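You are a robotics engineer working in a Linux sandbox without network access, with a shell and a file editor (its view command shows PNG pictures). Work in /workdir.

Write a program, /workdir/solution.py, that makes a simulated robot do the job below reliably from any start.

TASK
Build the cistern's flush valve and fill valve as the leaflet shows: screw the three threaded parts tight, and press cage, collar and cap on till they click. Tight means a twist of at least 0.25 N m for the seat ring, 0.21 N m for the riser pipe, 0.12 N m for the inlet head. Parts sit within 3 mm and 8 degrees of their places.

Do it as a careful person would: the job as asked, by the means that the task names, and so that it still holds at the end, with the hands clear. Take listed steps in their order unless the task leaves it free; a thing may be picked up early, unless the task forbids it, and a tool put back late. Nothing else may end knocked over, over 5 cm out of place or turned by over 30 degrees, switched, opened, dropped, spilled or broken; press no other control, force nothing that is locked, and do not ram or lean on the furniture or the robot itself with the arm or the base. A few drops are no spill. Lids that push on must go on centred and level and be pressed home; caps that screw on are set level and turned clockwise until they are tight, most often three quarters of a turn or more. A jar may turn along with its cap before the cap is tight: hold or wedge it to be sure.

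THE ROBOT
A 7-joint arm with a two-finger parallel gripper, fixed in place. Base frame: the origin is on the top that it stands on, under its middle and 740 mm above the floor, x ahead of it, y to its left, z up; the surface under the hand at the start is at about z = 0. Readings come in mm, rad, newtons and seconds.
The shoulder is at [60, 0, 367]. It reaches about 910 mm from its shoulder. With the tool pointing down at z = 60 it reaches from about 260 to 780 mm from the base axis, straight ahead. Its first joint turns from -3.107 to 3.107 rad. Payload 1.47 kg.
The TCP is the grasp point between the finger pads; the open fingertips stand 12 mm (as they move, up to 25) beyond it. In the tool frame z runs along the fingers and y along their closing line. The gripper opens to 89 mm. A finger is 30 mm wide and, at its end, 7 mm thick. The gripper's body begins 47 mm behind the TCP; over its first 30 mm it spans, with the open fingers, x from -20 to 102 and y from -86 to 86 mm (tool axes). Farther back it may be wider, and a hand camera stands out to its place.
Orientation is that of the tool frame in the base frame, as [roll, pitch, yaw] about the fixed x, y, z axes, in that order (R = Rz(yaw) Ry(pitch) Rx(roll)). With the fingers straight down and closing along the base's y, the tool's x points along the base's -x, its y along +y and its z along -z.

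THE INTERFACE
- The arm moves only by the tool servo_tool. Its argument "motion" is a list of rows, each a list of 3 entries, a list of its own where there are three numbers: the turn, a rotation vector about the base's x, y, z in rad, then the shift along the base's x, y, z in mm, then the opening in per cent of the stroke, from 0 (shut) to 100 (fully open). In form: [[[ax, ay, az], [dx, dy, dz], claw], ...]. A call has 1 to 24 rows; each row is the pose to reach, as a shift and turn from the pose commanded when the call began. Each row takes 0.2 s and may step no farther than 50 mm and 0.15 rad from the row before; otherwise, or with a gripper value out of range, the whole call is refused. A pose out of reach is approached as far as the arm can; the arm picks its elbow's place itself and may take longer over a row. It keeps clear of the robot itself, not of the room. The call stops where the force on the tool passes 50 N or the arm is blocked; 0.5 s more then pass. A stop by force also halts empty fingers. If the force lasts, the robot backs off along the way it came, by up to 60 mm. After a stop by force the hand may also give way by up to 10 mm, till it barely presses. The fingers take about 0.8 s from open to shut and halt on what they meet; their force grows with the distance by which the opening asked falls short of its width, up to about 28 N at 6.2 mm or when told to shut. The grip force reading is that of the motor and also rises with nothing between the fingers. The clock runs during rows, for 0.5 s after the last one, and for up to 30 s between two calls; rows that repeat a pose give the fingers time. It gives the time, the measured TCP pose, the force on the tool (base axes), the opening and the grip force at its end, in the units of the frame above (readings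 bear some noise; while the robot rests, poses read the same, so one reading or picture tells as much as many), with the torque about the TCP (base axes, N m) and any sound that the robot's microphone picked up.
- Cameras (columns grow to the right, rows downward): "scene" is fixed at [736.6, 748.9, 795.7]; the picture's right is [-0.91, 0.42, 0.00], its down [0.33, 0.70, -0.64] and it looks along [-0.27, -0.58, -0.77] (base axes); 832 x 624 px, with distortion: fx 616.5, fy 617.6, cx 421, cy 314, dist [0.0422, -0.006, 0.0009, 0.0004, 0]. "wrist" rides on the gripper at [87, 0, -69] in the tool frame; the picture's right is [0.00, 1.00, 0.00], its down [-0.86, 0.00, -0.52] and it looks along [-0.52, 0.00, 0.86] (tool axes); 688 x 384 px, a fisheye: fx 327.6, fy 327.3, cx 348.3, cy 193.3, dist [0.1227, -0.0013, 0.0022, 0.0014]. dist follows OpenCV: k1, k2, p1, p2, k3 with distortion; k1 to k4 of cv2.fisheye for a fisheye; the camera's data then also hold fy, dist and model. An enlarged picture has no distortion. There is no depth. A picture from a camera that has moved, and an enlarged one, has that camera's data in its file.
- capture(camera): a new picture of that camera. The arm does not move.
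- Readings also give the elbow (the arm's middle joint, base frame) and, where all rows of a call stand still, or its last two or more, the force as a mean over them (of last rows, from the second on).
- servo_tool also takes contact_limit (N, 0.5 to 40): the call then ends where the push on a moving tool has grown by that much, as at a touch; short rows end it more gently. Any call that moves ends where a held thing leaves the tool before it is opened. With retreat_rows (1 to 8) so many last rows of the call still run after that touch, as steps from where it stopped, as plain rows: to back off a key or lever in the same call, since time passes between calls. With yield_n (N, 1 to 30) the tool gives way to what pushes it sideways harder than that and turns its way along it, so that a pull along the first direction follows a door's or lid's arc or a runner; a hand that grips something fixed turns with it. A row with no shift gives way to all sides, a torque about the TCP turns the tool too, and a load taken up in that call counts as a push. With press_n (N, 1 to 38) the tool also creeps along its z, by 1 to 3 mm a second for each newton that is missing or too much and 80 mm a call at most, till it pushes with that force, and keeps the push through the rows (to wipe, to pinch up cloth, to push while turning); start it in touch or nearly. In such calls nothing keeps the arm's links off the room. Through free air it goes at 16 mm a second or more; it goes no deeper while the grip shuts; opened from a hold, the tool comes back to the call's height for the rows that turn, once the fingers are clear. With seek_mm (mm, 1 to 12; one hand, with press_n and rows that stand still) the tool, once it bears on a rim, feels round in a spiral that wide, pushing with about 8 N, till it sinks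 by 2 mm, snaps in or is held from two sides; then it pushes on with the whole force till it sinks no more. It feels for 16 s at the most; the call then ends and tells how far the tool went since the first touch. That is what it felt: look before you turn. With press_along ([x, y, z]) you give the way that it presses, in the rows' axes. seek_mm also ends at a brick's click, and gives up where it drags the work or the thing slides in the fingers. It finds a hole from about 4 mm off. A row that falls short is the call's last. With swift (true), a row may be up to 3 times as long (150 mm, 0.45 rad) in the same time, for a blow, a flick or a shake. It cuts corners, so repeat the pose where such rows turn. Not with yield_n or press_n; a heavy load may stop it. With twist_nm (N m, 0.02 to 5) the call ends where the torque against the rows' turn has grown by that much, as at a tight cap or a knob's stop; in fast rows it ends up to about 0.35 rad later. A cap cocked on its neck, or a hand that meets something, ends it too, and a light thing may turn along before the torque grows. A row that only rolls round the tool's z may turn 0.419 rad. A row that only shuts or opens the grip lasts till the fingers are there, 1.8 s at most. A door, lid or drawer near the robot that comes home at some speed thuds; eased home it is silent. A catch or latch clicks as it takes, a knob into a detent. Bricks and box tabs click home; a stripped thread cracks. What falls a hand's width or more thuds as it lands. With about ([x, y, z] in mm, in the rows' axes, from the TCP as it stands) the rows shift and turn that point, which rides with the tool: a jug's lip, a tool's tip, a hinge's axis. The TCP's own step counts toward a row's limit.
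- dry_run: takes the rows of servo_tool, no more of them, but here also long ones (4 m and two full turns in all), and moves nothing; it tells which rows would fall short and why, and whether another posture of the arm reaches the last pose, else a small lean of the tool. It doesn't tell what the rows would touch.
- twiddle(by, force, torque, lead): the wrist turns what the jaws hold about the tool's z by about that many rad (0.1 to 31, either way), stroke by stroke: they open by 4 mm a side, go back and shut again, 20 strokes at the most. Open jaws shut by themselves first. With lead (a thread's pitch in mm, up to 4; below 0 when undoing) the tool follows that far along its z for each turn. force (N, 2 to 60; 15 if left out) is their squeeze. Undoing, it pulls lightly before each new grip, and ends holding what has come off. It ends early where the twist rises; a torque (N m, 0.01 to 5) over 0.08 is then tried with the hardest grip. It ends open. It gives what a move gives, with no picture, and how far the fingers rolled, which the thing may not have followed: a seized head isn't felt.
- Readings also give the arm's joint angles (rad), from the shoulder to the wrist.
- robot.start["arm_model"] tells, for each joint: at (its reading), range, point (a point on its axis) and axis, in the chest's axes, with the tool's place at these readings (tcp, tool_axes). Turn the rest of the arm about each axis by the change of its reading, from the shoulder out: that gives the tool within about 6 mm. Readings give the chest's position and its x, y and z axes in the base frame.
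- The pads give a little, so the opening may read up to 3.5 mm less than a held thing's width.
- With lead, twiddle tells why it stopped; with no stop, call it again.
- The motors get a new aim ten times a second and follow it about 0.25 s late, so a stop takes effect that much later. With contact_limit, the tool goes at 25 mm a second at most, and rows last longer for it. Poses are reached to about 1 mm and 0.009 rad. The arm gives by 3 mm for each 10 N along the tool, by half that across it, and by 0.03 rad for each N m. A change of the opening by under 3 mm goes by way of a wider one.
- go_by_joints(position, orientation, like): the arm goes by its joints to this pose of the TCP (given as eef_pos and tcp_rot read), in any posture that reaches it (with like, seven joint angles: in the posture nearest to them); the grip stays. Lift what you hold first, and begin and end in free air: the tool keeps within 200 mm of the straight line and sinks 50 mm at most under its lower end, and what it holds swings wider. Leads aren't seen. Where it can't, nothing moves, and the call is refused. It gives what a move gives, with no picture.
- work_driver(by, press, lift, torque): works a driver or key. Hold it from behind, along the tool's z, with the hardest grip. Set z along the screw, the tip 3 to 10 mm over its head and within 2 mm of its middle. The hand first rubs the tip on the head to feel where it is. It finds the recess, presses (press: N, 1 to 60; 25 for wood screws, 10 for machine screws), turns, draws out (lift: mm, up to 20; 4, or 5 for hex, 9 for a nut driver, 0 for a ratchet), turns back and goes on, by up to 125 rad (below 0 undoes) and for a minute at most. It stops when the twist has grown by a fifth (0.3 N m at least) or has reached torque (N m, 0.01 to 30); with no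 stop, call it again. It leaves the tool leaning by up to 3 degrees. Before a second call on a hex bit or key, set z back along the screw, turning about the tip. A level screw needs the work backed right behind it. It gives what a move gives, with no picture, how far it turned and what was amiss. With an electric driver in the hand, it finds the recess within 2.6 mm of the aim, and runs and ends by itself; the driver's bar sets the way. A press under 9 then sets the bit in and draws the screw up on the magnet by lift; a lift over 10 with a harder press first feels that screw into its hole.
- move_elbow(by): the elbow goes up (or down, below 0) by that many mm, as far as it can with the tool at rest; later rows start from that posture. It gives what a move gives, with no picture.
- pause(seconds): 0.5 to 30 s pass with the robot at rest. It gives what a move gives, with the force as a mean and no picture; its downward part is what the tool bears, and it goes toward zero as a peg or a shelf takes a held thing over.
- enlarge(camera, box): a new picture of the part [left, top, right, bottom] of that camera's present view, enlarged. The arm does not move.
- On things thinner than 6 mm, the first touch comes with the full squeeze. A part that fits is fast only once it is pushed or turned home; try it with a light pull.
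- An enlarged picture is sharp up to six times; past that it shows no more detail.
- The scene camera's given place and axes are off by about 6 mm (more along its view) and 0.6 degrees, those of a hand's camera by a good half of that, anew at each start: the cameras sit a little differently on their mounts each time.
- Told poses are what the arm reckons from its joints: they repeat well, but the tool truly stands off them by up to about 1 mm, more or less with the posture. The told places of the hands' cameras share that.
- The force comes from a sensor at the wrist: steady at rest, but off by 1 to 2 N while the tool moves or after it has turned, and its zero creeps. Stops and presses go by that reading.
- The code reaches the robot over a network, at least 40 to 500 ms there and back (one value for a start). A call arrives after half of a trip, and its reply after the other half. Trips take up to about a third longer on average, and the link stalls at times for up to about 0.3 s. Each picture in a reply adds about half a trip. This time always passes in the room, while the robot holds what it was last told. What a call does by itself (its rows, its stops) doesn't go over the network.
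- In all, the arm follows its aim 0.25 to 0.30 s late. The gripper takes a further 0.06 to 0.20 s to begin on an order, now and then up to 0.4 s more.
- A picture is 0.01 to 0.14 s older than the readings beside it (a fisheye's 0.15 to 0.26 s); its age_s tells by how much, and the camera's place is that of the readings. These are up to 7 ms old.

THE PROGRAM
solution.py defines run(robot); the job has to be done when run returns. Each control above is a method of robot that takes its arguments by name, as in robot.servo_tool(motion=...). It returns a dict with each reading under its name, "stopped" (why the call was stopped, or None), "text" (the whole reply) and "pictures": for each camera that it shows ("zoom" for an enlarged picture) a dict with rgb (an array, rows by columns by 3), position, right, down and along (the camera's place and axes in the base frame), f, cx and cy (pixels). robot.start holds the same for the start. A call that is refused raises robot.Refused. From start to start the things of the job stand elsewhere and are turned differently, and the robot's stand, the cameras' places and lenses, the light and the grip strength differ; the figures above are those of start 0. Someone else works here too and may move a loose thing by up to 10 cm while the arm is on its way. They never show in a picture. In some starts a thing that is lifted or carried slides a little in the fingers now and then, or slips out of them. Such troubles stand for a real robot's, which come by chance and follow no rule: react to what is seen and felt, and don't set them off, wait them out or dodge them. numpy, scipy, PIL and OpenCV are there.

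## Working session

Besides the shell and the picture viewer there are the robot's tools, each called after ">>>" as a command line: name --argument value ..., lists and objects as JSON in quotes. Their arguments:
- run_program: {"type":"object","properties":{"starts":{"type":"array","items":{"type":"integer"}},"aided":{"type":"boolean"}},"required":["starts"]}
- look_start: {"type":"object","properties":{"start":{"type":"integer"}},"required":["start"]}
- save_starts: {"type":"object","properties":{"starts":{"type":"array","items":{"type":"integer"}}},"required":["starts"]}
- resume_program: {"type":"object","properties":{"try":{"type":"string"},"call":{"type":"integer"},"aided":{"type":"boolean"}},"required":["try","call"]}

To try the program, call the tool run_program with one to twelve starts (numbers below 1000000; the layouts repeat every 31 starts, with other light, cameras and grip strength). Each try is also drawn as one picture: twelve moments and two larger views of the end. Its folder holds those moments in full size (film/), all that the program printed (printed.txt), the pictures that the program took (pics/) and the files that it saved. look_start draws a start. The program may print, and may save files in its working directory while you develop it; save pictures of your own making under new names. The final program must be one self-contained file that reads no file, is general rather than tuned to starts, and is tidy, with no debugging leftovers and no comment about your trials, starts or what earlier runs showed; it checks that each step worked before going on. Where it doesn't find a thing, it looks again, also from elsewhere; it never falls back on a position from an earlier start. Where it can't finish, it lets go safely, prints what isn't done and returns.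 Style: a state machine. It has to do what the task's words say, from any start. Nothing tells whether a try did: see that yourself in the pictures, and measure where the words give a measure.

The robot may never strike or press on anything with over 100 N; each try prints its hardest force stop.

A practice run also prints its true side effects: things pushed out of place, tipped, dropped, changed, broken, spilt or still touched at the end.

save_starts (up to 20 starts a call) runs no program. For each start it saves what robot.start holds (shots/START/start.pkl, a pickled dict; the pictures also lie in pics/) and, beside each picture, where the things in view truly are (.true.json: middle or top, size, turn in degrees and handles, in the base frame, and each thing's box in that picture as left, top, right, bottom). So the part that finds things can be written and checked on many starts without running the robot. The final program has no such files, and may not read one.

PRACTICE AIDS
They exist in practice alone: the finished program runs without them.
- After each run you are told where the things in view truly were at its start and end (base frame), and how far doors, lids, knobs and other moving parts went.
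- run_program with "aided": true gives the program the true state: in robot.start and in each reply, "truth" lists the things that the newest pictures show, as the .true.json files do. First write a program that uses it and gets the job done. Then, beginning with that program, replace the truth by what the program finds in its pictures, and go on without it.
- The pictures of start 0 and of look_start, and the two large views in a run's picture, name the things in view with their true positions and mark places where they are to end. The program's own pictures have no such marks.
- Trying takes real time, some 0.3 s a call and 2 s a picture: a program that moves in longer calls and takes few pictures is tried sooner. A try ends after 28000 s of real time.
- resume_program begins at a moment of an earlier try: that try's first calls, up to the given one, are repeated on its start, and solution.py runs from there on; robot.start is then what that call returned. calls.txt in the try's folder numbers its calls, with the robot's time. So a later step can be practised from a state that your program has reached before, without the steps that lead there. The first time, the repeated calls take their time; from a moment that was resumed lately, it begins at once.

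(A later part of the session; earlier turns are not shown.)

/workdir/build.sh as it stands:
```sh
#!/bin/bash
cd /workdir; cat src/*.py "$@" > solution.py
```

```bash
cd /workdir && cat src/25_panels.py src/30_arm.py src/40_room.py src/50_eyes.py src/60_steps.py
```

```text
def find_panel(view, colour, inside, outside, centres, yaws):
    """Place and turn of a flat thing: its paint shows at the points inside, and not at those outside."""
    paint = cv2.GaussianBlur(view.paint(colour), (0, 0), 1.5)
    weights = np.concatenate([np.full(len(inside), 1 / len(inside)), np.full(len(outside), -1 / len(outside))])
    pattern = np.vstack([inside, outside])
    best = (-np.inf, None, None)
    for step in (5.0, 1.5, None):
        for yaw in yaws:
            scores = np.nan_to_num(view.sample(paint, centres[:, None] + pattern @ turn(yaw * UP).T), nan=0.4) @ weights
            best = max(best, (scores.max(), centres[scores.argmax()], yaw), key=lambda entry: entry[0])
        if step:
            centres, yaws = best[1] + level_grid(4 * step, step), best[2] + np.arange(-4, 5) * step / 150
    return best


def level_grid(reach, step):
    return np.mgrid[-reach:reach + 0.01:step, -reach:reach + 0.01:step, 0:1].reshape(3, -1).T


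def border(half_length, half_width, z=0.0):
    """Points round a level rectangle."""
    run = np.linspace(-0.9, 0.9, 10)
    return np.array([(x * half_length, y * half_width, z)
                     for side in (-1, 1) for t in run for x, y in ((t, side), (side, t))])


# ---------------------------------------------------------------------------------------- moving

SHOULDER = np.array([60.0, 0.0, 367.0])
STROKE = 88.8
PALM_DEPTH = 47.0


class Setback(Exception):
    """An action did not work out; the job goes on after a fresh look."""


@dataclass(eq=False)
class Pose:
    position: np.ndarray
    rotation: np.ndarray

    def shifted(self, shift):
        return Pose(self.position + shift, self.rotation)

    def turned(self, rotation, pivot):
        return Pose(pivot + rotation @ (self.position - pivot), rotation @ self.rotation)

    def towards(self, other, share):
        return Pose(self.position + share * (other.position - self.position),
                    turn(share * self.turn_to(other)) @ self.rotation)

    def turn_to(self, other):
        return Rotation.from_matrix(other.rotation @ self.rotation.T).as_rotvec()

    def to_world(self, thing):
        return thing.moved(self.position, self.rotation)

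    def to_tool(self, thing):
        return thing.moved(-self.position @ self.rotation, self.rotation.T)

    @cached_property
    def wrist(self):
        """About where the forearm ends."""
        along = self.rotation[:, 2]
        above = self.position - 247 * along
        return above + 76 * unit(np.cross(np.cross(UP, above - SHOULDER), along))

    @property
    def in_reach(self):
        return level_distance(self.wrist, SHOULDER) > 120 and np.linalg.norm(self.wrist - SHOULDER) < 638

    def polar(self):
        """Distance and bearing from the shoulder, height, roll from that bearing, and two leans."""
        swing = Rotation.from_matrix(turn_between(-UP, self.rotation[:, 2]))
        azimuth = bearing(self.position - SHOULDER)
        roll = wrap(bearing(swing.inv().apply(self.rotation[:, 0])) - azimuth)
        leans = (turn(-azimuth * UP) @ swing.as_rotvec())[:2]
        return np.array([level_distance(self.position, SHOULDER), azimuth, self.position[2], roll, *leans])

    @staticmethod
    def from_polar(values):
        distance, azimuth, z, roll, *leans = values
        return Pose(at_height(SHOULDER + distance * heading(azimuth), z),
                    turn(azimuth * UP) @ turn([*leans, 0.0]) @ facing(roll))


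def facing(yaw, pitch=0.0):
    """Fingers down with the camera on the side of yaw, then pitched about their closing line."""
    return np.column_stack([heading(yaw), heading(yaw - np.pi / 2), -UP]) @ turn([0.0, pitch, 0.0])


def tip_depth(width):
    """How far the fingertips stand beyond the TCP; they swing on links 55 mm long."""
    return np.sqrt(55.0 ** 2 - (width / 2 - 9.0) ** 2) - 30.0


def straight(start, goal, step=40.0, turn_step=0.13):
    count = max(np.linalg.norm(goal.position - start.position) / step,
                np.linalg.norm(start.turn_to(goal)) / turn_step)
    return [start.towards(goal, share) for share in np.linspace(0, 1, int(count) + 2)[1:]]


class Arm:
    """Moves the tool, and keeps track of the commanded pose, from which all rows are counted."""

    def __init__(self, robot):
        self.robot, self.reply = robot, robot.start
        self.aim, self.aim_readings = self.pose, 1
        self.claw = min(100.0, 100 * self.opening / STROKE)
        self.held = None
        self.held_width = 0.0
        self.heard = Counter()
        self.at_rest = True

    @property
    def pose(self):
        return Pose(np.array(self.reply["eef_pos"], float),
                    Rotation.from_euler("xyz", self.reply["tcp_rot"]).as_matrix())

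    @property
    def opening(self):
        return float(self.reply["opening"])

    @property
    def roll(self):
        return self.aim.polar()[3]

    @property
    def forearm_twist(self):
        return abs(self.reply["joint angles"][4])

    def ask(self, control, **arguments):
        """Calls the robot, and counts the parts that are heard to snap home or to pop off again."""
        reply = getattr(self.robot, control)(**arguments)
        self.heard.update({sound: str(reply.get("heard")).count(sound) for sound in ("snap", "pop")})
        return reply

    def act(self, control, **arguments):
        """Calls a control that gives readings; returns why it ended early, or an empty text."""
        self.reply = self.ask(control, **arguments)
        self.at_rest = control == "pause"
        return self.reply["stopped"] or ("the arm fell short" if "out of reach" in self.reply["text"] else "")

    def rest(self):
        if not self.at_rest:
            self.act("pause", seconds=0.5)
            self.check_hold()

    def check_hold(self):
        left = "left the tool" in str(self.reply["stopped"])
        if self.held and left:
            self.act("pause", seconds=1.0)
        if self.held and self.opening < max(self.held_width - 20, 4):
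            name, self.held = self.held.shape.name, None
            raise Setback(f"the {name} slipped out of the fingers")

    def forget_aim(self):
        self.aim, self.aim_readings = self.pose, 0

    def rows(self, poses):
        return [[self.aim.turn_to(p).tolist(), (p.position - self.aim.position).tolist(), self.claw] for p in poses]

    def can_reach(self, poses):
        some = poses[::-(len(poses) // 24 + 1)][::-1]
        return "fall short" not in self.ask("dry_run", motion=self.rows(some))["text"]

    def follow(self, poses, **options):
        """Runs through the poses; returns why it stopped early, or an empty text."""
        for first in range(0, len(poses), 24):
            batch = poses[first:first + 24]
            stopped = self.act("servo_tool", motion=self.rows(batch), **options)
            self.update_aim([self.aim] + batch, stopped)
            self.check_hold()
            if stopped:
                return stopped
        return ""

    def update_aim(self, path, stopped):
        now = self.pose
        if "on the row's line" in stopped:
            line = path[:1] + [pose for a, b in zip(path, path[1:]) for pose in straight(a, b, 0.25)]
            self.aim = min(line, key=lambda pose: np.linalg.norm(pose.position - now.position))
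        elif stopped or np.linalg.norm(now.position - path[-1].position) > 16:
            self.forget_aim()
        elif np.linalg.norm(self.reply["ft_force"]) < 1.5 and np.linalg.norm(now.position - path[0].position) > 8:
            self.aim_readings += 1
            self.aim = path[-1].towards(now, 1 / min(self.aim_readings, 6))
        else:
            self.aim = path[-1]

    def glide(self, poses):
        stopped = self.follow(poses)
        if stopped:
            raise Setback(f"a free move ended early ({stopped})")

    def move(self, goal, step=30.0):
        self.glide(straight(self.aim, goal, step))

    def rise(self, by, step=20.0):
        self.move(self.aim.shifted(by * UP), step)

    def feel(self, legs, limit):
        """Moves along legs (goal, length of a row) till something is touched; tells whether it was."""
        poses = [self.aim]
        for goal, step in legs:
            poses += straight(poses[-1], goal, step)
        return bool(self.follow(poses[1:], contact_limit=limit))

    def spin(self, angle, step, sink=0.0, **options):
        """Rolls clockwise round the tool's axis; tells whether the twist ended it."""
        goal = self.aim.shifted(-sink * UP)
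        poses = [Pose(self.aim.towards(goal, share).position, self.aim.rotation @ turn(share * angle * UP))
                 for share in np.linspace(0, 1, int(abs(angle) / step) + 2)[1:]]
        return "torque" in self.follow(poses, **options)

    def set_claw(self, width):
        """Sets the opening that the fingers take during the next move."""
        self.held = None
        self.claw = float(np.clip(100 * width / STROKE, 0, 100))

    def open_to(self, width):
        self.set_claw(width)
        self.follow([self.aim])

    def raise_elbow(self):
        self.act("move_elbow", by=200)
        self.forget_aim()
        self.check_hold()

    def straighten(self):
        """Changes to the posture in which the whole arm stands in one upright plane."""
        _, azimuth, _, roll, *_ = self.aim.polar().tolist()
        self.act("go_by_joints", position=self.aim.position.tolist(), like=[azimuth, -0.3, 0, 2.3, 0, 1.2, -roll],
                 orientation=Rotation.from_matrix(self.aim.rotation).as_euler("xyz").tolist())
        self.forget_aim()
        self.check_hold()

    def fingers(self):
        pose, half = self.pose, self.opening / 2
        return [Block(pose.position + pose.rotation @ [0, side * (half + y), tip_depth(self.opening) - z],
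                      pose.rotation, size)
                for side in (-1, 1) for y, z, size in ((3.5, 25, (16, 4.2, 26)), (10, 45, (16, 9, 34)))]


# ---------------------------------------------------------------------------------------- keeping clear

ROBOT_BODY = [Block(np.array([1.0, 42.0, 85.0]), np.eye(3), (138, 174, 17)),
              Block(np.array([60.0, 0.0, 220.0]), np.eye(3), (55, 55, 220)),
              Block(np.array([-103.0, 168.0, 500.0]), np.eye(3), (30, 30, 500))]
ROLLS = np.radians(np.arange(-135, 136, 15))


def roll_cost(roll):
    """Wide rolls bring the last joint near its end, and tempt the wrist to flip."""
    return 2 * np.abs(roll) + 20 * np.maximum(np.abs(roll) - 1.6, 0)


@cache
def hand_balls(width):
    """Balls (x, y, z, radius) that cover the hand, in the tool's axes."""
    half, tip = width / 2, tip_depth(width)
    balls = [(0, 0, -68, 21), (0, 0, -180, 46), (0, 0, -240, 50), (0, 0, -290, 50), (-47, 0, -102, 22),
             (-47, 0, -127, 22), (93, 0, -79, 24), (70, 0, -96, 13), (50, 0, -110, 13)]
    for side in (-1, 1):
        balls += [(x, side * (half + y), tip - 0.5, 0.5) for x in (-14.6, 14.6) for y in (0.5, 6.5)]
        balls += [(x, side * (half + 3.5), tip - z, 3.5) for x in (-11.5, -6, 0, 6, 11.5) for z in (3.5, 10)]
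        balls += [(x, side * (half + 7), tip - z, 7) for x in (-9, 0, 9) for z in (18, 28, 40)]
        balls += [(0, side * (half + y), tip - z, 13) for y, z in ((13, 44), (24, 60), (35, 76))]
        balls += [(0, side * 32, -68, 21), (0, side * 24, -95, 31), (0, side * 15, -130, 40)]
    return np.array(balls, float)


def hand_clearances(poses, width, obstacles, held=None):
    """For each pose, the least gap from hand, forearm and held part to the obstacles."""
    balls = hand_balls(width)
    if held:
        heights = np.linspace(3, held.shape.height - 3, int(held.shape.height / 15) + 2)[:, None]
        skin = held.revolve(held.shape.radius - 3, heights, np.arange(10) * np.pi / 5)
        balls = np.vstack([balls, np.column_stack([skin, np.full(len(skin), 4.0)])])
    centres = np.zeros((len(poses), len(balls) + 7, 3))
    for row, pose in zip(centres, poses):
        bend = np.sqrt(max(325 ** 2 - np.sum((pose.wrist - SHOULDER) ** 2) / 4, 0.0))
        row[:-7] = balls[:, :3] @ pose.rotation.T + pose.position
        row[-7:] = np.linspace(pose.wrist, (pose.wrist + SHOULDER) / 2 + 0.5 * bend * UP, 7)
    gaps = np.full(len(poses), 60.0)
    for obstacle in obstacles:
        radii = np.append(balls[:, 3], np.full(7, -np.inf if obstacle in ROBOT_BODY else 52.0))
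        extent = obstacle.shape.size / 2 if isinstance(obstacle, Thing) else np.linalg.norm(obstacle.half)
        which, ball = np.nonzero(np.linalg.norm(centres - obstacle.middle, axis=2) - radii - extent < gaps[:, None])
        np.minimum.at(gaps, which, obstacle.distance(centres[which, ball]) - radii[ball])
    return gaps


def lowest_of_hand(pose, width):
    balls = hand_balls(width)
    return float((balls[:, :3] @ pose.rotation[2] - balls[:, 3]).min() + pose.position[2])


def sweep(start, goal):
    """Poses from one set of polar values to another, slow at both ends and never beyond reach."""
    change = goal - start
    length = np.linalg.norm([change[0], change[1] * max(start[0], goal[0]), change[2]])
    angle = abs(change[1] + change[3]) + np.hypot(*change[4:]) + abs(change[1]) * np.abs([start[4:], goal[4:]]).max()
    count = max(length / 44, angle / 0.14)
    steps = np.array([0.5, *np.ones(int(count)), 0.5] if count > 0.5 else [1.0])
    poses = []
    for share in np.cumsum(steps) / steps.sum():
        values = start + share * change
        while np.linalg.norm(Pose.from_polar(values).wrist - SHOULDER) > 640 and values[0] > 300:
            values[0] -= 2
        poses.append(Pose.from_polar(values))
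    return poses


def route(start, goal, width, obstacles, zones, held):
    """Up, across and down again, at the least height that clears the obstacles well and passes over the zones."""
    tight = min(10.0, hand_clearances([start, goal], width, obstacles, held).min() - 2)
    first, last = start.polar(), goal.polar()
    best = (-np.inf, None)
    for height in np.arange(max(first[2], last[2]), max(first[2], last[2], 440) + 1, 20):
        corners = [first, first.copy(), last.copy(), last]
        for corner in corners[1:3]:
            corner[0] += np.clip(230 - corner[0], 0, 0.4 * (height - corner[2]))
            corner[2] = height
        up, across, down = (sweep(a, b) if np.abs(a - b).max() > 1e-6 else [] for a, b in zip(corners, corners[1:]))
        poses = up + across + down or [goal]
        gaps = hand_clearances(poses, width, obstacles, held)
        spare = min(gaps.min() - tight, gaps[len(up) + 1:len(up) + len(across) - 2].min(initial=99) - 28,
                    hand_clearances(across[1:-1], width, zones, held).min(initial=99) - 6)
        if spare > best[0] + 1 or spare >= 0:
            best = spare, poses
        if spare >= 0:
            break
    return [pose for a, b in zip([start] + best[1], best[1]) for pose in straight(a, b, 47, 0.144)]


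# ---------------------------------------------------------------------------------------- cameras

MOUNT_DOUBTS = {"scene": np.array([6, 6, 10, 0.01, 0.01, 0.01]), "wrist": np.array([3.5, 3.5, 4, 0.005, 0.005, 0.005])}


class Cameras:
    """Takes pictures, and knows how each camera truly sits and how it tints."""

    def __init__(self, arm):
        self.arm = arm
        self.mounts = {name: np.zeros(6) for name in MOUNT_DOUBTS}
        self.balances = {name: np.ones(3) for name in MOUNT_DOUBTS}
        self.latest = {}

    def view(self, camera, picture):
        return View(picture, self.mounts[camera], self.balances[camera])

    def wide(self, camera):
        self.arm.rest()
        picture = self.arm.ask("capture", camera=camera)["pictures"][camera]
        self.latest[camera] = picture, self.arm.pose
        return self.view(camera, picture)

    def present(self, camera):
        """The camera where it is now, with an old picture."""
        picture, then = self.latest[camera]
        view, now = self.view(camera, picture), self.arm.pose
        if camera == "wrist":
            change = now.rotation @ then.rotation.T
            view.eye, view.axes = now.position + change @ (view.eye - then.position), view.axes @ change.T
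        return view

    def close_up(self, camera, thing, margin):
        """An enlarged picture of the thing and of margin mm round it; None if it is out of view."""
        self.arm.rest()
        view = self.present(camera)
        if not view.shows(view.project(thing.middle)):
            return None
        hull = view.project(thing.revolve(thing.shape.radius, np.array([[0], [thing.shape.height]]), np.arange(12) / 1.9))
        middle = (hull.min(0) + hull.max(0)) / 2
        half = np.maximum(np.ptp(hull, axis=0) / 2 + margin * view.scale(thing.middle), view.extent[0] / 11)
        box = np.clip([middle - half, middle + half], 0, view.extent).astype(int)
        return self.view(camera, self.arm.ask("enlarge", camera=camera, box=box.ravel().tolist())["pictures"]["zoom"])

    def calibrate(self, camera, sightings, things, doubt):
        """Finds the camera's mount, and the level places of the things, from sightings
        (view, index of the thing, pixel of its middle, its distance). Returns the things."""
        def placed(x):
            return [thing.moved(at_height(x[6 + 2 * i:] * doubt, 0)) for i, thing in enumerate(things)]

        def residuals(x):
            errors = []
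            for view, index, pixel, distance in sightings:
                view.remount(x[:6] * MOUNT_DOUBTS[camera])
                point = placed(x)[index].middle
                errors += [*(view.project(point) - pixel) / view.scale(point) / (0.2 + distance / 2000),
                           (np.linalg.norm(point - view.eye) / distance - 1) / 0.01]
            return np.concatenate([x, errors / (1 + np.square(errors) / 9) ** 0.25])

        x = least_squares(residuals, np.zeros(6 + 2 * len(things))).x
        self.mounts[camera] = x[:6] * MOUNT_DOUBTS[camera]
        note("mount", camera, self.mounts[camera][:3], 1000 * self.mounts[camera][3:], [t.foot for t in placed(x)], np.abs(residuals(x)).max())
        return placed(x)


# ---------------------------------------------------------------------------------------- the leaflet

@dataclass(frozen=True)
class Step:
    part: Shape
    stub: Shape           # the stub of the valve to which the part belongs
    guide: Shape          # the part is lined up with the top of this one,
    sink: float           # has surely gone on or in when its foot is this far below that top,
    rest: float           # and ends with its foot at this height
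    grasp: float          # the fingertips go down to this height on the part,
    width: float          # where it has this diameter
    straddle: float       # the opening with which the fingertips can press on its top
    twist: float = 0.0    # for a threaded part, the twist that counts as tight
    clicks: bool = False


STEPS = [
    Step(GASKET, OUTLET, OUTLET, 10, 30, 1.3, 57, 45),
    Step(WASHER, INLET, INLET, 10, 30, 1.3, 30, 20),
    Step(SEAT, OUTLET, OUTLET, 5.5, 38, 3, 55.6, 38, twist=0.25),
    Step(RISER, INLET, INLET, 7, 38, 98, 20, 6, twist=0.21),
    Step(SEAL, OUTLET, SEAT, 1.3, 56, 2.6, 40, 8),
    Step(FILL_FLOAT, INLET, RISER, 30, 94, 18, 51, 28),
    Step(TUBE, OUTLET, SEAL, 7, 53, 114, 25, 10),
    Step(FILTER, INLET, RISER, 10, 152, 19.5, 17, 2),
    Step(FLUSH_FLOAT, OUTLET, TUBE, 30, 103, 13, 40, 29),
    Step(HEAD, INLET, RISER, 6, 158, 6, 38, 20, twist=0.12),
    Step(CAGE, OUTLET, TUBE, 141, 56, 78, 56, 44, clicks=True),
    Step(DIAPHRAGM, INLET, HEAD, 3.5, 186, 6.5, 12, 2),
    Step(COLLAR, OUTLET, TUBE, 6, 193, 13, 40, 26, clicks=True),
    Step(CAP, INLET, HEAD, 5, 186, 4, 41, 14, clicks=True),
]
STEP_OF = {step.part: step for step in STEPS}
STUB_OFFSETS = {OUTLET: -55.0, INLET: 60.0}
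THREAD_LENGTH = 6.0
THREAD_LEAD = 2.0 / (2 * np.pi)
RUNNING_TWIST = 0.13
ELBOW_ROOM = 135.0
```

```bash
cd /workdir && cat src/65_grips.py src/70_bench.py
```

```text
# ---------------------------------------------------------------------------------------- taking hold

UPRIGHT = 0.15
TALL = 65.0
LEAST_GAP = 2.5
PITCHES = (0, 0.2, -0.2, 0.35, -0.35, 0.5, -0.5, 0.65, -0.65, 0.8, 1.0)


@dataclass(eq=False)
class Grip:
    """A way to take a thing: the hand's pose, the thing's width there, and the opening before."""
    thing: Thing
    pose: Pose
    width: float
    opening: float
    cost: float = 0.0
    slants_in: bool = False     # the hand comes along its fingers, and not straight down

    @property
    def hover(self):
        return self.above(max(self.thing.highest + 25, 48))

    @property
    def lifted(self):
        """The riser has to go straight up, off its peg."""
        return self.pose.shifted(35 * (UP if self.thing.shape is RISER else self.way_out))

    @property
    def way_out(self):
        return self.pose.rotation[:, 2] / self.pose.rotation[2, 2] if self.slants_in else UP

    def above(self, z):
        """The pose on the way in at which no part of the hand is lower than z."""
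        return self.pose.shifted(max(z - lowest_of_hand(self.pose, self.opening), 0.0) * self.way_out)

    def gap(self, obstacles):
        way = [self.lifted, self.hover.shifted(50 * UP), self.hover, *straight(self.hover, self.pose, 12)]
        return hand_clearances(way, self.opening, obstacles).min()

    def resembles(self, other):
        return self.thing.shape is other.thing.shape and np.linalg.norm(self.pose.turn_to(other.pose)) < 0.1


def between_fingers(pose, thing):
    """Where the thing is, in the tool's axes, once the fingers have shut on it."""
    held = pose.to_tool(thing)
    end = -1 if thing.shape.reversible and held.axis[2] > 0 else 1
    return Thing(thing.shape, held.middle * [1, 0, 1], end * unit(held.axis * [1, 0, 1]))


def resting_poses(held, width):
    """The hand's poses, at yaw 0, in which the held part stands or else lies on the table at the origin."""
    upright = np.arctan2(held.axis[0], -held.axis[2])
    lying = [wrap(upright + side * (np.pi / 2 - slope)) for slope in held.shape.lying_slopes() for side in (-1, 1)]
    for pitches in ([upright], lying):
        poses = []
        for pitch in pitches:
            pose = Pose(np.zeros(3), facing(0.0, pitch))
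            thing = pose.to_world(held)
            pose = pose.shifted(-at_height(thing.middle, thing.lowest))
            if -0.85 < pitch < 1.15 and lowest_of_hand(pose, width) > 0.3:
                poses.append(pose)
        if poses:
            return poses
    return []


def standing_grips(thing, floor, pitches=PITCHES):
    """Grips all round a part that stands; a pitched hand takes it with the lower corners of its fingers."""
    step, azimuth = STEP_OF[thing.shape], bearing(thing.middle - SHOULDER)
    for pitch, roll in product(pitches, ROLLS):
        rotation = facing(azimuth + roll, pitch)
        for x in [-np.sign(pitch) * min(8 + 8 * abs(pitch), 12)] if pitch else [0, -8, 8]:
            pose = Pose(thing.point(step.grasp) - rotation @ [x, 0, tip_depth(step.width)], rotation)
            pose = pose.shifted(max(floor + 1.2 - lowest_of_hand(pose, step.width), 0) * UP)
            cost = roll_cost(roll) + (40 + 30 * abs(pitch) + 8 * abs(roll) if pitch else 1.2 * abs(x))
            for room in (16, 9):
                yield Grip(thing, pose, step.width, step.width + room, cost - 0.7 * room)


def fallen_grips(thing, floor):
    """Grips on a part that lies or stands on its head; those that let it be stood up at once come cheaper."""
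    shape, azimuth = thing.shape, bearing(thing.middle - SHOULDER)
    on_end = thing.lean > np.pi - UPRIGHT
    if shape.height > TALL and not on_end:
        heights, width = shape.height - np.array([14, 24]), STEP_OF[shape].width
    else:
        widest = shape.section[shape.section[:, 0] == shape.radius, 1]
        heights, width = widest.min() + np.ptp(widest) * np.array([0.2, 0.5, 0.8]), 2 * shape.radius
    rolls = ROLLS[::3] if on_end else wrap(bearing(thing.axis) - azimuth + np.array([0, np.pi]))
    for roll, pitch, height, x, depth in product(rolls[np.abs(rolls) < 2.4], (-0.65, -0.5, -0.25, 0, 0.3, 0.6, 0.8, 1.0),
                                                 heights, (-11, -6, 0, 6, 11), (4, 8, 13)):
        rotation = facing(azimuth + roll, pitch)
        pose = Pose(thing.point(height) - rotation @ [x, 0, tip_depth(width) - depth], rotation)
        held = between_fingers(pose, thing)
        rests = lowest_of_hand(pose, width) > floor + 1.2 and resting_poses(held, width)
        if rests:
            stands = rests[0].to_world(held).lean < UPRIGHT
            slant = max(abs(pitch), angle_between(rests[0].rotation[:, 2], -UP))
            spare = min(lowest_of_hand(rests[0], width), 4)
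            cost = roll_cost(roll) + 20 * slant + 0.6 * abs(x) - depth - 4 * spare + (50 if stands else 150)
            yield Grip(thing, pose, width, width + 16, cost)


def is_handy(thing, obstacles):
    """Whether a part can be taken from straight above, with room to spare."""
    return thing.lean < UPRIGHT and any(grip.pose.in_reach and grip.gap(obstacles) > 7
                                        for grip in standing_grips(thing, 0.0, [0]))


def best_grip(thing, obstacles, bias=lambda grip: 0.0):
    """The easiest grip for which the hand has room, or None."""
    floor = max(z for z in (0.0, PEG_BLOCK_Z, FLOOR_Z) if z < max(thing.lowest, 0) + 3)
    obstacles = [o for o in obstacles if o.highest > thing.lowest + 3]
    grips = [grip for grip in (standing_grips if thing.lean < UPRIGHT else fallen_grips)(thing, floor)
             if grip.pose.in_reach and grip.lifted.in_reach]
    best, least = None, np.inf
    for cost, grip in sorted(((grip.cost + bias(grip), grip) for grip in grips), key=lambda entry: entry[0]):
        if cost >= least:
            break
        if hand_clearances([grip.pose], grip.opening, obstacles)[0] < LEAST_GAP:
            continue
        strain = 0.5 * max(np.linalg.norm(grip.pose.wrist - SHOULDER) - 625, 0)
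        pitch = grip.pose.rotation[2, 0]
        for slants_in in (pitch < 0, pitch > 0) if pitch else (False,):
            option = replace(grip, slants_in=slants_in)
            gap = option.gap(obstacles)
            total = cost + strain + max(18 - gap, 0) + 2 * max(7 - gap, 0)
            if gap > LEAST_GAP and total < least and option.gap([thing]) > 0.5:
                best, least = replace(option, cost=total), total
    return best


def best_resting_pose(held, width, spots, obstacles, near):
    """Where to put the held part down, so that it has room and can be taken well afterwards; or None."""
    room = np.full(len(spots), 45.0)
    for obstacle in obstacles:
        berth = 0 if max(obstacle.highest, held.shape.height) < TALL else 55
        room = np.minimum(room, obstacle.distance(spots + 8 * UP) - held.shape.radius - berth)
    costs = 0.05 * np.linalg.norm(spots - at_height(near, 0), axis=1) - 2 * room
    options = []
    for index, rest, roll in product(np.argsort(costs)[:60], resting_poses(held, width), ROLLS[3:-3:2]):
        yaw = bearing(spots[index] - SHOULDER) + roll
        pose = rest.turned(turn(yaw * UP), np.zeros(3)).shifted(spots[index])
        if pose.in_reach and pose.shifted(100 * UP).in_reach:
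            options.append((costs[index] + 8 * abs(roll) + 20 * angle_between(pose.rotation[:, 2], -UP), pose))
    gaps = hand_clearances([pose for _, pose in options], width + 16, obstacles, held)
    ranked = sorted(((cost - 2 * min(gap, 30), pose) for (cost, pose), gap in zip(options, gaps) if gap > 6),
                    key=lambda entry: entry[0])
    for _, pose in ranked[:60:4]:
        thing = pose.to_world(held)
        grip = thing.lean > UPRIGHT and best_grip(thing, obstacles)
        if is_handy(thing, obstacles) or grip and grip.cost < 125:
            return pose
    return ranked[0][1] if ranked else None


# ---------------------------------------------------------------------------------------- what is where

MEDDLING = 100.0
ANY_TALL_PART = Block(np.array([0.0, 0.0, 75.0]), np.eye(3), (1200, 1200, 75))


class Bench:
    """Remembers the places of the things, and takes the hand safely among them."""

    def __init__(self, arm):
        self.arm = arm
        self.loose, self.mounted, self.last_seen = {}, {}, {}
        self.base = None
        self.leaflet, self.peg_block = [], []
        self.table_points = []

    @property
    def missing(self):
        held = self.arm.held and self.arm.held.shape
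        return [s for s in PARTS if s not in self.loose and s not in self.mounted and s is not held]

    @property
    def stubs(self):
        return [self.mounted[shape] for shape in STUB_OFFSETS]

    def valve(self, stub):
        """The stub and the parts on it."""
        return [t for s, t in self.mounted.items() if s is stub or s in STEP_OF and STEP_OF[s].stub is stub]

    def obstacles(self, but=()):
        known = [*self.loose.values(), *self.mounted.values(), *ROBOT_BODY, *self.leaflet, *self.peg_block, self.base]
        return [obstacle for obstacle in known if obstacle and obstacle not in but]

    def home_of(self, step):
        return Thing.standing(step.part, self.mounted[step.stub].middle, step.rest)

    def to_come(self, before=None):
        """The parts that are yet to be mounted, before a given one or at all, as they will then sit."""
        return [self.home_of(STEP_OF[s]) for s in PARTS[:before and PARTS.index(before)] if s not in self.mounted]

    def is_awkward(self, thing):
        """Whether a part is in the way of the work, or cannot be taken from above when its turn has come."""
        if thing.shape is not RISER and thing.highest > TALL and any(
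                level_distance(thing.middle, stub.middle) < ELBOW_ROOM for stub in self.stubs):
            return True
        gone = [self.loose.get(shape) for shape in PARTS[:PARTS.index(thing.shape) + 1]]
        return not is_handy(thing, self.obstacles(gone) + self.to_come(thing.shape))

    def zones(self):
        """The room that loose things would take up if someone had moved them."""
        zones = [Block(at_height(t.middle, t.highest / 2), np.eye(3), (MEDDLING + 30, MEDDLING + 30, t.highest / 2))
                 for t in self.loose.values()]
        return zones + [ANY_TALL_PART] * any(shape.height > TALL for shape in self.missing)

    def place_base(self, stubs):
        self.mounted.update({stub.shape: stub for stub in stubs})
        along = unit(at_height(stubs[1].middle - stubs[0].middle, 0))
        middle = at_height(stubs[0].middle - STUB_OFFSETS[OUTLET] * along, FLOOR_Z / 2)
        self.base = Block(middle, turn(bearing(along) * UP), (115, 53, FLOOR_Z / 2))

    def floors_near(self, thing):
        """The heights of the surfaces on which a part near this place may rest."""
        if thing.shape is RISER and thing.lean < UPRIGHT:
            return [PEG_BLOCK_Z, 0.0]
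        blocks = [self.base] + self.peg_block[:1]
        return [0.0] + [block.highest for block in blocks if block.distance(thing.middle) < 45]

    def free_spots(self):
        """Places in easy reach that lie between things on the table, and so are on it too."""
        corners = np.array(self.table_points + [self.base.middle, self.leaflet[0].middle], np.float32)
        hull = cv2.convexHull(corners[:, :2].copy())
        return np.array([spot for spot in at_height(SHOULDER, 0) + level_grid(620, 20)
                         if 280 < level_distance(spot, SHOULDER) < 620
                         and cv2.pointPolygonTest(hull, spot[:2].tolist(), False) > 0
                         and min(level_distance(spot, stub.middle) for stub in self.stubs) > ELBOW_ROOM + 15])

    def route_to(self, goal):
        arm = self.arm
        width = max(arm.opening, arm.claw * STROKE / 100)
        return route(arm.aim, goal, width, self.obstacles(), self.zones(), arm.held)

    def travel(self, goal):
        """Goes to a pose; first mends the arm's posture where it has become twisted."""
        arm = self.arm
        if 0.6 < arm.forearm_twist < 1.9:
            arm.raise_elbow()
        way = self.route_to(goal)
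        if arm.forearm_twist > 1.9 or len(way) > 5 and not arm.can_reach(way):
            distance, azimuth, z, roll, *_ = arm.aim.polar()
            note("straighten", arm.reply["joint angles"], arm.aim.polar(), goal.polar())
            arm.follow(self.route_to(Pose.from_polar([np.clip(distance, 300, 520), azimuth, max(z, 390), roll, 0, 0])))
            if arm.aim.position[2] > 330:
                arm.straighten()
            way = self.route_to(goal)
        arm.glide(way)

    def outlook(self, point, height, rolls=ROLLS, aside=0.0):
        """A free pose, at this height or over it, with the point under the hand or so far from the camera's side."""
        azimuth, obstacles = bearing(point - SHOULDER), self.obstacles()
        poses, costs = [], []
        for lift, roll in product((0, 60, 120), rolls):
            wish = at_height(point + aside * heading(azimuth + roll), height + lift)
            values = Pose(wish, facing(azimuth + roll)).polar()
            values[0], values[3] = np.clip(values[0], 220, 610), np.clip(values[3], ROLLS[0], ROLLS[-1])
            poses.append(Pose.from_polar(values))
            off = np.abs((poses[-1].position - wish) @ poses[-1].rotation)
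            costs.append(2 * off[0] + 0.7 * off[1] + lift + 15 * abs(values[3] - self.arm.roll))
        return poses[np.argmin(costs - 20 * np.minimum(hand_clearances(poses, STROKE, obstacles), 30))]
```

```bash
cd /workdir && cat src/75_lookout.py; cat dev/devnote.py dev/mkresume.py dev/ed.py
```

```text
GOOD_FIT = 0.47
SURE_FIT = 0.6
LEAFLET_SLOPE = turn([np.radians(62), 0.0, 0.0])
SEARCH_PLACES = ((250, 0), (0, -120), (-300, 0), (450, -150), (0, 120), (-550, -150), (250, -300), (-250, -350),
                 (400, 200), (-400, 200))


def is_vivid(shape):
    """Whether the shape's colour can be told in an enlarged picture, which is exposed on its own."""
    return shape.colour not in ("white", "grey")


def by_quality(thing):
    return thing.quality


class Lookout:
    """Finds and measures the things, and tells the bench their places."""

    def __init__(self, bench):
        self.bench, self.arm, self.cameras = bench, bench.arm, Cameras(bench.arm)
        self.sightings = []

    # The base, the leaflet and the cameras

    def spot_base(self, camera):
        """Looks for the pale base with its two stubs; tells whether it was seen."""
        view, known = self.cameras.wide(camera), self.bench.base
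        centres = at_height(known.middle, 0) + level_grid(84, 14) if known else at_height(SHOULDER, 0) + level_grid(700, 14)
        centres = centres[view.shows(view.project(centres))]
        if not len(centres):
            return False
        view.balance = view.table_balance(centres.mean(0) if known else view.meet(view.centre, 0))
        inside = np.vstack([border(106, 44, FLOOR_Z), border(85, 25, FLOOR_Z)])
        score, middle, yaw = find_panel(view, "white", inside, border(135, 75, 20), centres, np.arange(18) * np.pi / 18)
        ways = [[home_in(view, Thing.standing(shape, middle + way * offset * heading(yaw), FLOOR_Z), 20)
                 for shape, offset in STUB_OFFSETS.items()] for way in (1, -1)]
        stubs = max(ways, key=lambda pair: pair[0].quality + pair[1].quality)
        note("base", camera, score, [[s.quality for s in w] for w in ways])
        if score < 0.55 or min(stub.quality for stub in stubs) < 0.12:
            return False
        self.cameras.balances[camera] = view.balance
        self.bench.place_base(stubs)
        return True

    def spot_leaflet(self):
        def on_sheet(points):
            return points @ LEAFLET_SLOPE.T + 132 * UP

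        base = self.bench.base
        _, middle, yaw = find_panel(
            self.cameras.present("scene"), "white", on_sheet(np.vstack([border(203, 141), border(170, 110)])),
            on_sheet(border(218, 156)), at_height(base.middle + 300 * base.axes[:, 1], 0) + level_grid(200, 14),
            bearing(base.axes[:, 0]) + np.arange(-6, 7) / 10)
        note("leaflet", _, middle + 27 * heading(yaw + np.pi / 2), np.degrees(yaw))
        self.bench.leaflet = [Block(middle + 132 * UP, turn(yaw * UP) @ LEAFLET_SLOPE, (222, 158, 10)),
                              Block(middle + 125 * UP + 80 * heading(yaw + np.pi / 2), turn(yaw * UP), (222, 50, 125))]

    def spot_peg_block(self, camera, riser):
        """The riser stands on the middle one of the block's three pegs."""
        foot, known = at_height(riser.middle, 0), self.bench.peg_block
        if known and level_distance(known[0].middle, foot) < 20:
            yaw = bearing(known[0].axes[:, 0])
        else:
            yaw = find_panel(self.cameras.present(camera), "wood", border(76, 18, PEG_BLOCK_Z), border(100, 42, 7),
                             foot[None], np.arange(36) * np.pi / 36)[2]
            note("peg block", foot, np.degrees(yaw))
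        self.bench.peg_block = [Block(foot + 7 * UP, turn(yaw * UP), (87, 28, 7))] + [
            Block(foot + 20 * UP + side * 58 * heading(yaw), turn(yaw * UP), (half, half, 20))
            for side, half in ((-1, 13), (0, 7), (1, 13))]

    def sight_stubs(self, camera):
        sightings = []
        for index, stub in enumerate(self.bench.stubs):
            view = self.cameras.close_up(camera, stub, 14)
            if view:
                screens = self.arm.fingers()
                seen = fit(view, home_in(view, stub, 14, screens, False), 4.0, 0.004, screens)
                note("stub", camera, stub.shape.name, seen.top, seen.quality, view=view, things=[seen])
                if seen.quality > GOOD_FIT:
                    sightings.append((view, index, view.project(seen.middle), np.linalg.norm(seen.middle - view.eye)))
        return sightings

    def calibrate_from(self, point, roll, height, aside):
        """One more look at the stubs, which betters both their places and the hand camera's mount."""
        bench = self.bench
        bench.travel(bench.outlook(point, height, roll + np.radians([0, -15, 15, -30, 30]), aside))
        if self.sightings or self.spot_base("wrist"):
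            self.sightings += self.sight_stubs("wrist")
        if self.sightings:
            bench.place_base(self.cameras.calibrate("wrist", self.sightings, bench.stubs, 20.0))

    def calibrate_from_high(self):
        bench, side = self.bench, np.copysign(1, self.arm.roll)
        self.spot_leaflet()
        from_scene = self.sight_stubs("scene")
        self.sightings = []
        for roll, height, aside in ((2.0, 340, 70), (0.0, 205, 20), (-2.0, 205, 0)):
            self.calibrate_from(bench.base.middle, side * roll, height, aside)
        if min(sum(sighting[1] == index for sighting in self.sightings) for index in (0, 1)) < 2:
            raise Setback("the stubs of the base were not seen well enough")
        self.stand_back()
        if len(from_scene) < 2:
            from_scene = self.sight_stubs_anew_from_scene() or from_scene
        self.cameras.calibrate("scene", from_scene, bench.stubs, 0.01)
        self.spot_leaflet()

    def sight_stubs_anew_from_scene(self):
        stubs = self.bench.stubs
        sightings = self.sight_stubs("scene") if self.spot_base("scene") else []
        self.bench.place_base(stubs)
        return sightings

    def calibrate_from_near(self):
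        side = np.copysign(1, self.arm.roll)
        for stub, roll in zip(self.bench.stubs, (1.3, -1.3)):
            self.calibrate_from(stub.middle, side * roll, 105, 0)

    def stand_back(self):
        """Takes the hand high up, to where it hides least of the work from the scene camera."""
        scene, base, roll = self.cameras.present("scene"), self.bench.base, np.clip(self.arm.roll, -1.5, 1.5)
        work = scene.project(base.middle + np.outer(np.arange(-600, 601, 100), base.axes[:, 0]))
        poses = [Pose.from_polar([280, bearing(base.middle - SHOULDER) + swing, 430, roll, 0, 0])
                 for swing in (0, -0.4, 0.4, -0.8)]
        self.bench.travel(max(poses, key=lambda pose: min(
            np.linalg.norm(work - scene.project(pose.position), axis=1).min(), 170)))

    # The loose parts

    def measure(self, view, rough):
        """The best fit of a loose part near a rough place."""
        shape, screens = rough.shape, self.arm.fingers()
        standing = abs(rough.axis[2]) > np.cos(UPRIGHT)
        if standing:
            axes, doubts = [UP] if shape.reversible else [UP, -UP], ((3.0, 3.0, 0.5), 0.002)
        else:
            ends = [rough.axis] if shape.reversible else [rough.axis, rough.axis * [-1, -1, 1]]
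            axes = [turn(k * UP * 3 / max(shape.height, 25)) @ end for end in ends for k in range(-2, 3)]
            doubts = 3.0, 0.08
        best = Thing(shape, rough.middle, rough.axis)
        for floor in self.bench.floors_near(rough):
            guesses = [Thing(shape, view.meet(view.project(rough.middle), floor + shape.depth_below_middle(axis)), axis)
                       for axis in axes]
            for guess in sorted((home_in(view, g, 20, screens, is_vivid(shape)) for g in guesses), key=by_quality)[-2:]:
                seen = fit(view, guess, *doubts, screens)
                if standing:
                    seen.middle, seen.axis = at_height(seen.middle, guess.middle[2]), guess.axis
                best = max(best, seen, key=by_quality)
        return best.moved(max(-best.lowest, 0) * UP)

    def identify(self, camera, rough):
        """Looks closely at a likely place, and notes the part of that colour which fits it best."""
        bench, view = self.bench, self.cameras.close_up(camera, rough, 16)
        if not view:
            return
        alike = [s for s in (*bench.loose, *bench.missing)
                 if s.colour == rough.shape.colour and abs(np.log(s.size / rough.shape.size)) < 0.5]
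        fits = [self.measure(view, Thing(shape, rough.middle, rough.axis)) for shape in alike]
        best = max(fits, key=by_quality)
        note("identify", camera, rough.shape.name, rough.quality, [(t.shape.name, t.quality) for t in fits], best.middle, best.axis, view=view, things=[best])
        if best.quality > max(GOOD_FIT, bench.loose[best.shape].quality if best.shape in bench.loose else 0):
            bench.loose[best.shape] = best
            bench.table_points.append(best.middle)
            if best.shape is RISER and best.lean < UPRIGHT and best.lowest > PEG_BLOCK_Z / 2:
                self.spot_peg_block(camera, best)

    def look_for(self, camera, view, shape, axes, floor, near=None):
        """Searches a view for one part, anywhere on the table or where it may have been moved from near."""
        bench, before = self.bench, self.bench.loose.get(shape)

        def admit(point):
            return (90 < level_distance(point, SHOULDER) < 930 and ROBOT_BODY[0].distance(at_height(point, 85)) > -16
                    and (near is None or level_distance(point, near) < MEDDLING + 50)
                    and not bench.leaflet[0].hides(point[None] + 45 * UP, view.eye)[0])

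        def covers(other, pixel):
            spine = view.project(np.linspace(other.foot, other.top, 9))
            return np.linalg.norm(spine - pixel, axis=1).min() < 0.5 * other.shape.radius * view.scale(other.middle)

        others = [t for t in (*bench.loose.values(), *bench.mounted.values())
                  if t.shape is not shape and t.shape.colour == shape.colour]
        found = [t for t in scan(view, shape, axes, floor, admit)
                 if t.quality > 0.2 and not any(covers(other, view.project(t.middle)) for other in others)]
        for rough in found[:3]:
            if bench.loose.get(shape) is before:
                self.identify(camera, rough)

    def look_round(self, cameras, wanted):
        """Searches for the missing parts, first standing and then fallen; tells whether the wanted ones are known."""
        views = {}
        for fallen, camera in product((False, True), cameras):
            if camera not in views:
                views[camera] = self.cameras.wide(camera)
            for shape in self.bench.missing:
                floor = PEG_BLOCK_Z if shape is RISER and not fallen else 0.0
                self.look_for(camera, views[camera], shape, fallen_axes(shape) if fallen else [UP], floor)
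            if all(shape in self.bench.loose for shape in wanted):
                return True
        return False

    def search(self, wanted):
        """Looks with both cameras, from one place after another; tells whether the wanted parts were found."""
        bench = self.bench

        def found_from_over(place, height):
            bench.travel(bench.outlook(place, height, aside=height / 3))
            return self.look_round(["wrist", "scene"], wanted)

        self.arm.set_claw(STROKE)
        if any(found_from_over(bench.last_seen[shape], 240) for shape in wanted if shape in bench.last_seen):
            return True
        self.stand_back()
        return self.look_round(["scene"], wanted) or any(
            found_from_over(bench.base.middle + bench.base.axes @ [*place, 0], 330) for place in SEARCH_PLACES)

    def refresh(self, point):
        """Sees whether the loose parts round a point are still where they were."""
        bench, view = self.bench, self.cameras.wide("wrist")
        for known in [t for t in bench.loose.values() if level_distance(t.middle, point) < 2.3 * MEDDLING]:
            seen = home_in(view, known, 12, self.arm.fingers()) if view.shows(view.project(known.middle)) else None
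            note("refresh", known.shape.name, seen and (seen.quality, seen.middle - known.middle))
            if seen and seen.quality > 0.35:
                known.middle = seen.middle
            else:
                known.quality = min(known.quality, SURE_FIT)
                self.look_for("wrist", view, known.shape, [known.axis], known.lowest, known.middle)

    def inspect(self, shape):
        """Measures a loose part under the hand, and its neighbours; forgets the part if it has gone."""
        bench = self.bench
        self.refresh(bench.loose[shape].middle)
        known = bench.loose.pop(shape)
        bench.last_seen[shape] = known.middle
        self.identify("wrist", known)
        if shape not in bench.loose:
            raise Setback(f"the {shape.name} is not where it was")

    # The part in the hand and the parts on the valves

    def likeliest_fit(self, view, expected, others, shift_doubt, lean_doubt, screens, axes=np.eye(3)):
        """Fits a thing from where it is expected, and from those other guesses that suit the picture best."""
        best = fit(view, expected, shift_doubt, lean_doubt, screens, axes)
        if best.quality < 0.8:
            ranked = sorted(others, key=lambda guess: -home_in(view, guess, 1, screens, False).quality)
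            rival = max((fit(view, guess, shift_doubt, lean_doubt, screens, axes) for guess in ranked[:5]), key=by_quality)
            if rival.quality > best.quality + 0.04:
                return rival
        return best

    def measure_held(self):
        """Measures the part in the fingers, where it may have slid or tipped; tells whether it was seen."""
        arm = self.arm
        view = self.cameras.close_up("wrist", arm.pose.to_world(arm.held), 12)
        if not view:
            return False
        pose, pads = arm.pose, (tip_depth(arm.opening) - 8) * UP
        slid = [pose.to_world(arm.held.moved([x, 0, z]).pivoted(turn([0, pitch, 0]), pads))
                for x, z, pitch in product(range(-6, 7, 3), range(-6, 13, 3), (0, -0.06, 0.06, -0.14, 0.14, -0.3, 0.3))]
        seen = pose.to_tool(self.likeliest_fit(view, pose.to_world(arm.held), slid, (2.5, 0.5, 2.5), (0.004, 0.05, 0.004),
                                               arm.fingers(), pose.rotation))
        note("in hand", seen.middle, seen.axis, "moved", seen.middle - arm.held.middle, seen.quality, view=view, things=[pose.to_world(seen)])
        if seen.quality > 0.4:
            arm.held = seen
        return seen.quality > 0.4

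    def measure_guide(self, guide):
        """Where the hand camera sees the top of a mounted thing from here."""
        arm, view = self.arm, self.cameras.close_up("wrist", guide, 6)
        if not view:
            return guide.top
        screens = [*arm.fingers(), arm.pose.to_world(arm.held), *(t for t in self.bench.mounted.values() if t is not guide)]
        seen = fit(view, guide, (1, 1, 0.5), 0.02 if guide.shape is TUBE else 0.004, screens)
        note("guide", seen.top - guide.top, seen.axis, seen.quality, view=view, things=[seen], screens=screens)
        return seen.top if seen.quality > GOOD_FIT else guide.top

    def measure_mounted(self, expected):
        """Looks at a part that has been put on its valve; None if it is not seen there."""
        view = self.cameras.close_up("wrist", expected, 12)
        if not view:
            return None
        step, mounted = STEP_OF[expected.shape], self.bench.mounted
        screens = self.arm.fingers() + [t for t in self.bench.valve(step.stub) if t.shape is not step.part]
        axes = [UP] + [unit(UP + 7 / step.part.height ** 1.5 * heading(k * np.pi / 3)) for k in range(6)]
        stuck = [Thing(step.part, at_height(expected.middle, z + step.part.height / 2), axis)
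                 for z in np.arange(step.rest, mounted[step.guide].top[2] + 6, 3) for axis in axes]
        seen = self.likeliest_fit(view, expected, stuck, (1, 1, 3), 0.04, screens)
        coloured = home_in(view, seen, 1, screens, is_vivid(step.part)).quality
        note("mounted", seen.foot - at_height(mounted[step.stub].middle, step.rest), seen.axis, seen.quality, coloured, view=view, things=[seen], screens=screens)
        return seen if seen.quality > GOOD_FIT and coloured > 0.1 else None




import os, pickle, time
_N = [0]; _ARM = []; _T0 = time.time()
def _fmt(a):
    if isinstance(a, np.ndarray): return '[' + ' '.join(f'{x:.3f}' if np.abs(a).max() <= 1.0001 else f'{x:.2f}'.rstrip('0').rstrip('.') for x in a.ravel()) + ']'
    if isinstance(a, (list, tuple)): return '(' + ', '.join(_fmt(x) for x in a) + ')'
    if isinstance(a, (float, np.floating)): return f'{a:.2f}'
    return str(a)
def _named():
    d = {('shape', s.name): s for s in PARTS + [OUTLET, INLET]}
    d.update({('step', s.part.name): s for s in STEPS}); d.update({('state', s.name): s for s in State})
    d.update({('cls', c.__name__): c for c in (Thing, Block, Pose, Grip, Job, Arm, Bench, Lookout, Cameras, View)})
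    return d
def _enc(o, names):
    if id(o) in names: return ('@', names[id(o)])
    if isinstance(o, (Thing, Block, Pose, Grip)): return ('#', type(o).__name__, {k: _enc(v, names) for k, v in vars(o).items()})
    if isinstance(o, dict): return ('d', isinstance(o, Counter), [(_enc(k, names), _enc(v, names)) for k, v in o.items()])
    if isinstance(o, list): return ('l', [_enc(v, names) for v in o])
    if isinstance(o, tuple): return ('t', [_enc(v, names) for v in o])
    return ('v', o)
def _dec(e, N):
    if e[0] == '@': return N[e[1]]
    if e[0] == '#':
        o = object.__new__(N['cls', e[1]]); o.__dict__.update({k: _dec(v, N) for k, v in e[2].items()}); return o
    if e[0] == 'd':
        d = {_dec(k, N): _dec(v, N) for k, v in e[2]}; return Counter(d) if e[1] else d
    if e[0] == 'l': return [_dec(v, N) for v in e[1]]
    if e[0] == 't': return tuple(_dec(v, N) for v in e[1])
    return e[1]
def _owners(job): return dict(job=job, arm=job.arm, bench=job.bench, cameras=job.lookout.cameras)
def _save(job, state):
    names = {id(v): k for k, v in _named().items()}
    data = {n: {k: v for k, v in vars(o).items() if k not in ('robot', 'arm', 'bench', 'lookout', 'reply', 'latest')} for n, o in _owners(job).items()}
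    data['cameras']['latest'] = {c: (dict(p, rgb=p['rgb'].shape), pose) for c, (p, pose) in job.lookout.cameras.latest.items()}
    with open('states.pkl', 'ab') as f: pickle.dump((job.robot.n, state.name, _enc(data, names)), f)
def note(*args, view=None, things=(), screens=(), job=None, state=None):
    tag = ''
    if job is not None and hasattr(job.robot, 'n'):
        _save(job, state); tag = f'call {job.robot.n} real {time.time() - _T0:.0f} cpu {time.process_time():.0f}'
    if view is not None:
        _N[0] += 1; tag = f' <n{_N[0]:03d}>'
        im = np.clip(view.rgb, 0, 255).astype(np.uint8)[..., ::-1].copy()
        for t in things:
            if t is not None:
                for u in view.outline(t, max(1.0, 5 / view.scale(t.middle)), screens)[1]:
                    if np.abs(u).max() < 5000: cv2.circle(im, tuple(int(x) for x in np.round(u * 16)), 18, (255, 0, 255), -1, cv2.LINE_AA, 4)
        cv2.imwrite(f'n{_N[0]:03d}.jpg', im)
    print(f"{_ARM[0].reply['clock'] if _ARM else 0:6.1f}", *[_fmt(a) for a in args], tag)
class Logged:
    """dev: counts and logs calls"""
    def __init__(self, robot, first=0):
        self._r, self.n, self.start, self.Refused = robot, first, robot.start, robot.Refused
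        self._f = open('log.txt', 'w')
    def __getattr__(self, name):
        def call(**a):
            self.n += 1
            b = {k: v for k, v in a.items() if k != 'motion'}
            if 'motion' in a: b['rows'] = len(a['motion']); b['last'] = _fmt([np.array(a['motion'][-1][0]), np.array(a['motion'][-1][1]), a['motion'][-1][2]])
            try:
                r = getattr(self._r, name)(**a)
            except Exception as e:
                _print(self.n, name, b, 'REFUSED', e, file=self._f, flush=True); raise
            _print(self.n, name, b, '->', r.get('heard', '') if name in ('enlarge', 'capture') else ' | '.join(l for l in r['text'].splitlines() if not l.startswith('chest')), file=self._f, flush=True)
            return r
        return call
def short(arm): return ' | '.join(l for l in arm.reply['text'].splitlines() if not l.startswith(('chest','elbow','joint','clock','tcp_rot'))).replace('; the commanded pose is now the measured one', '')[:230]
import builtins
_print = builtins.print
def run(robot):
    global print
    trace = open('trace.txt', 'w')
    def print(*a):
        _print(*a, file=trace, flush=True)
        if str(a[0]).startswith(('Setback', 'Not done', 'Both')) or 'nowhere' in str(a[0]): _print(f"{_ARM[0].reply['clock']:.0f}", *a)
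    resume = globals().get('RESUME')
    job = Job(Logged(robot, resume[0] if resume else 0)); _ARM.append(job.arm)
    state = State.DECIDE
    if resume:
        data = _dec(resume[2], _named()); state = State[resume[1]]
        data['cameras']['latest'] = {c: (dict(p, rgb=np.zeros(p['rgb'], np.uint8)), pose) for c, (p, pose) in data['cameras']['latest'].items()}
        for n, o in _owners(job).items(): vars(o).update(data[n])
        job.visits[state] -= 1
    if 'hook' in globals(): state = hook(job) or state
    job.run(state)
# usage: mkresume.py RUNDIR CALL [STATE] -> writes dev/resume.py (add it to build.sh extras)
import sys,pickle,base64,zlib,glob
d=glob.glob(f'/workdir/runs/{sys.argv[1]}*')[0]; f=open(d+'/states.pkl','rb'); best=None
while True:
    try: e=pickle.load(f)
    except EOFError: break
    if e[0]==int(sys.argv[2]) and (best is None or (len(sys.argv)>3 and e[1]==sys.argv[3])): best=e
print(d.split('/')[-1],best[:2])
open('/workdir/dev/resume.py','w').write(f"import base64, zlib\nRESUME = pickle.loads(zlib.decompress(base64.b64decode({base64.b64encode(zlib.compress(pickle.dumps(best)))!r})))\n")
def sub(f, *pairs):
    p='/workdir/src/'+[x for x in __import__('os').listdir('/workdir/src') if x.startswith(f)][0]; s=open(p).read()
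    for a,b in zip(pairs[::2],pairs[1::2]):
        assert s.count(a)==1, (s.count(a), a)
        s=s.replace(a,b)
    open(p,'w').write(s)
def between(f, start, end, new):
    p='/workdir/src/'+[x for x in __import__('os').listdir('/workdir/src') if x.startswith(f)][0]; s=open(p).read()
    assert s.count(start)==1, (s.count(start), start)
    i=s.index(start); j=s.index(end,i+1) if end else len(s)
    open(p,'w').write(s[:i]+new+s[j:])
```

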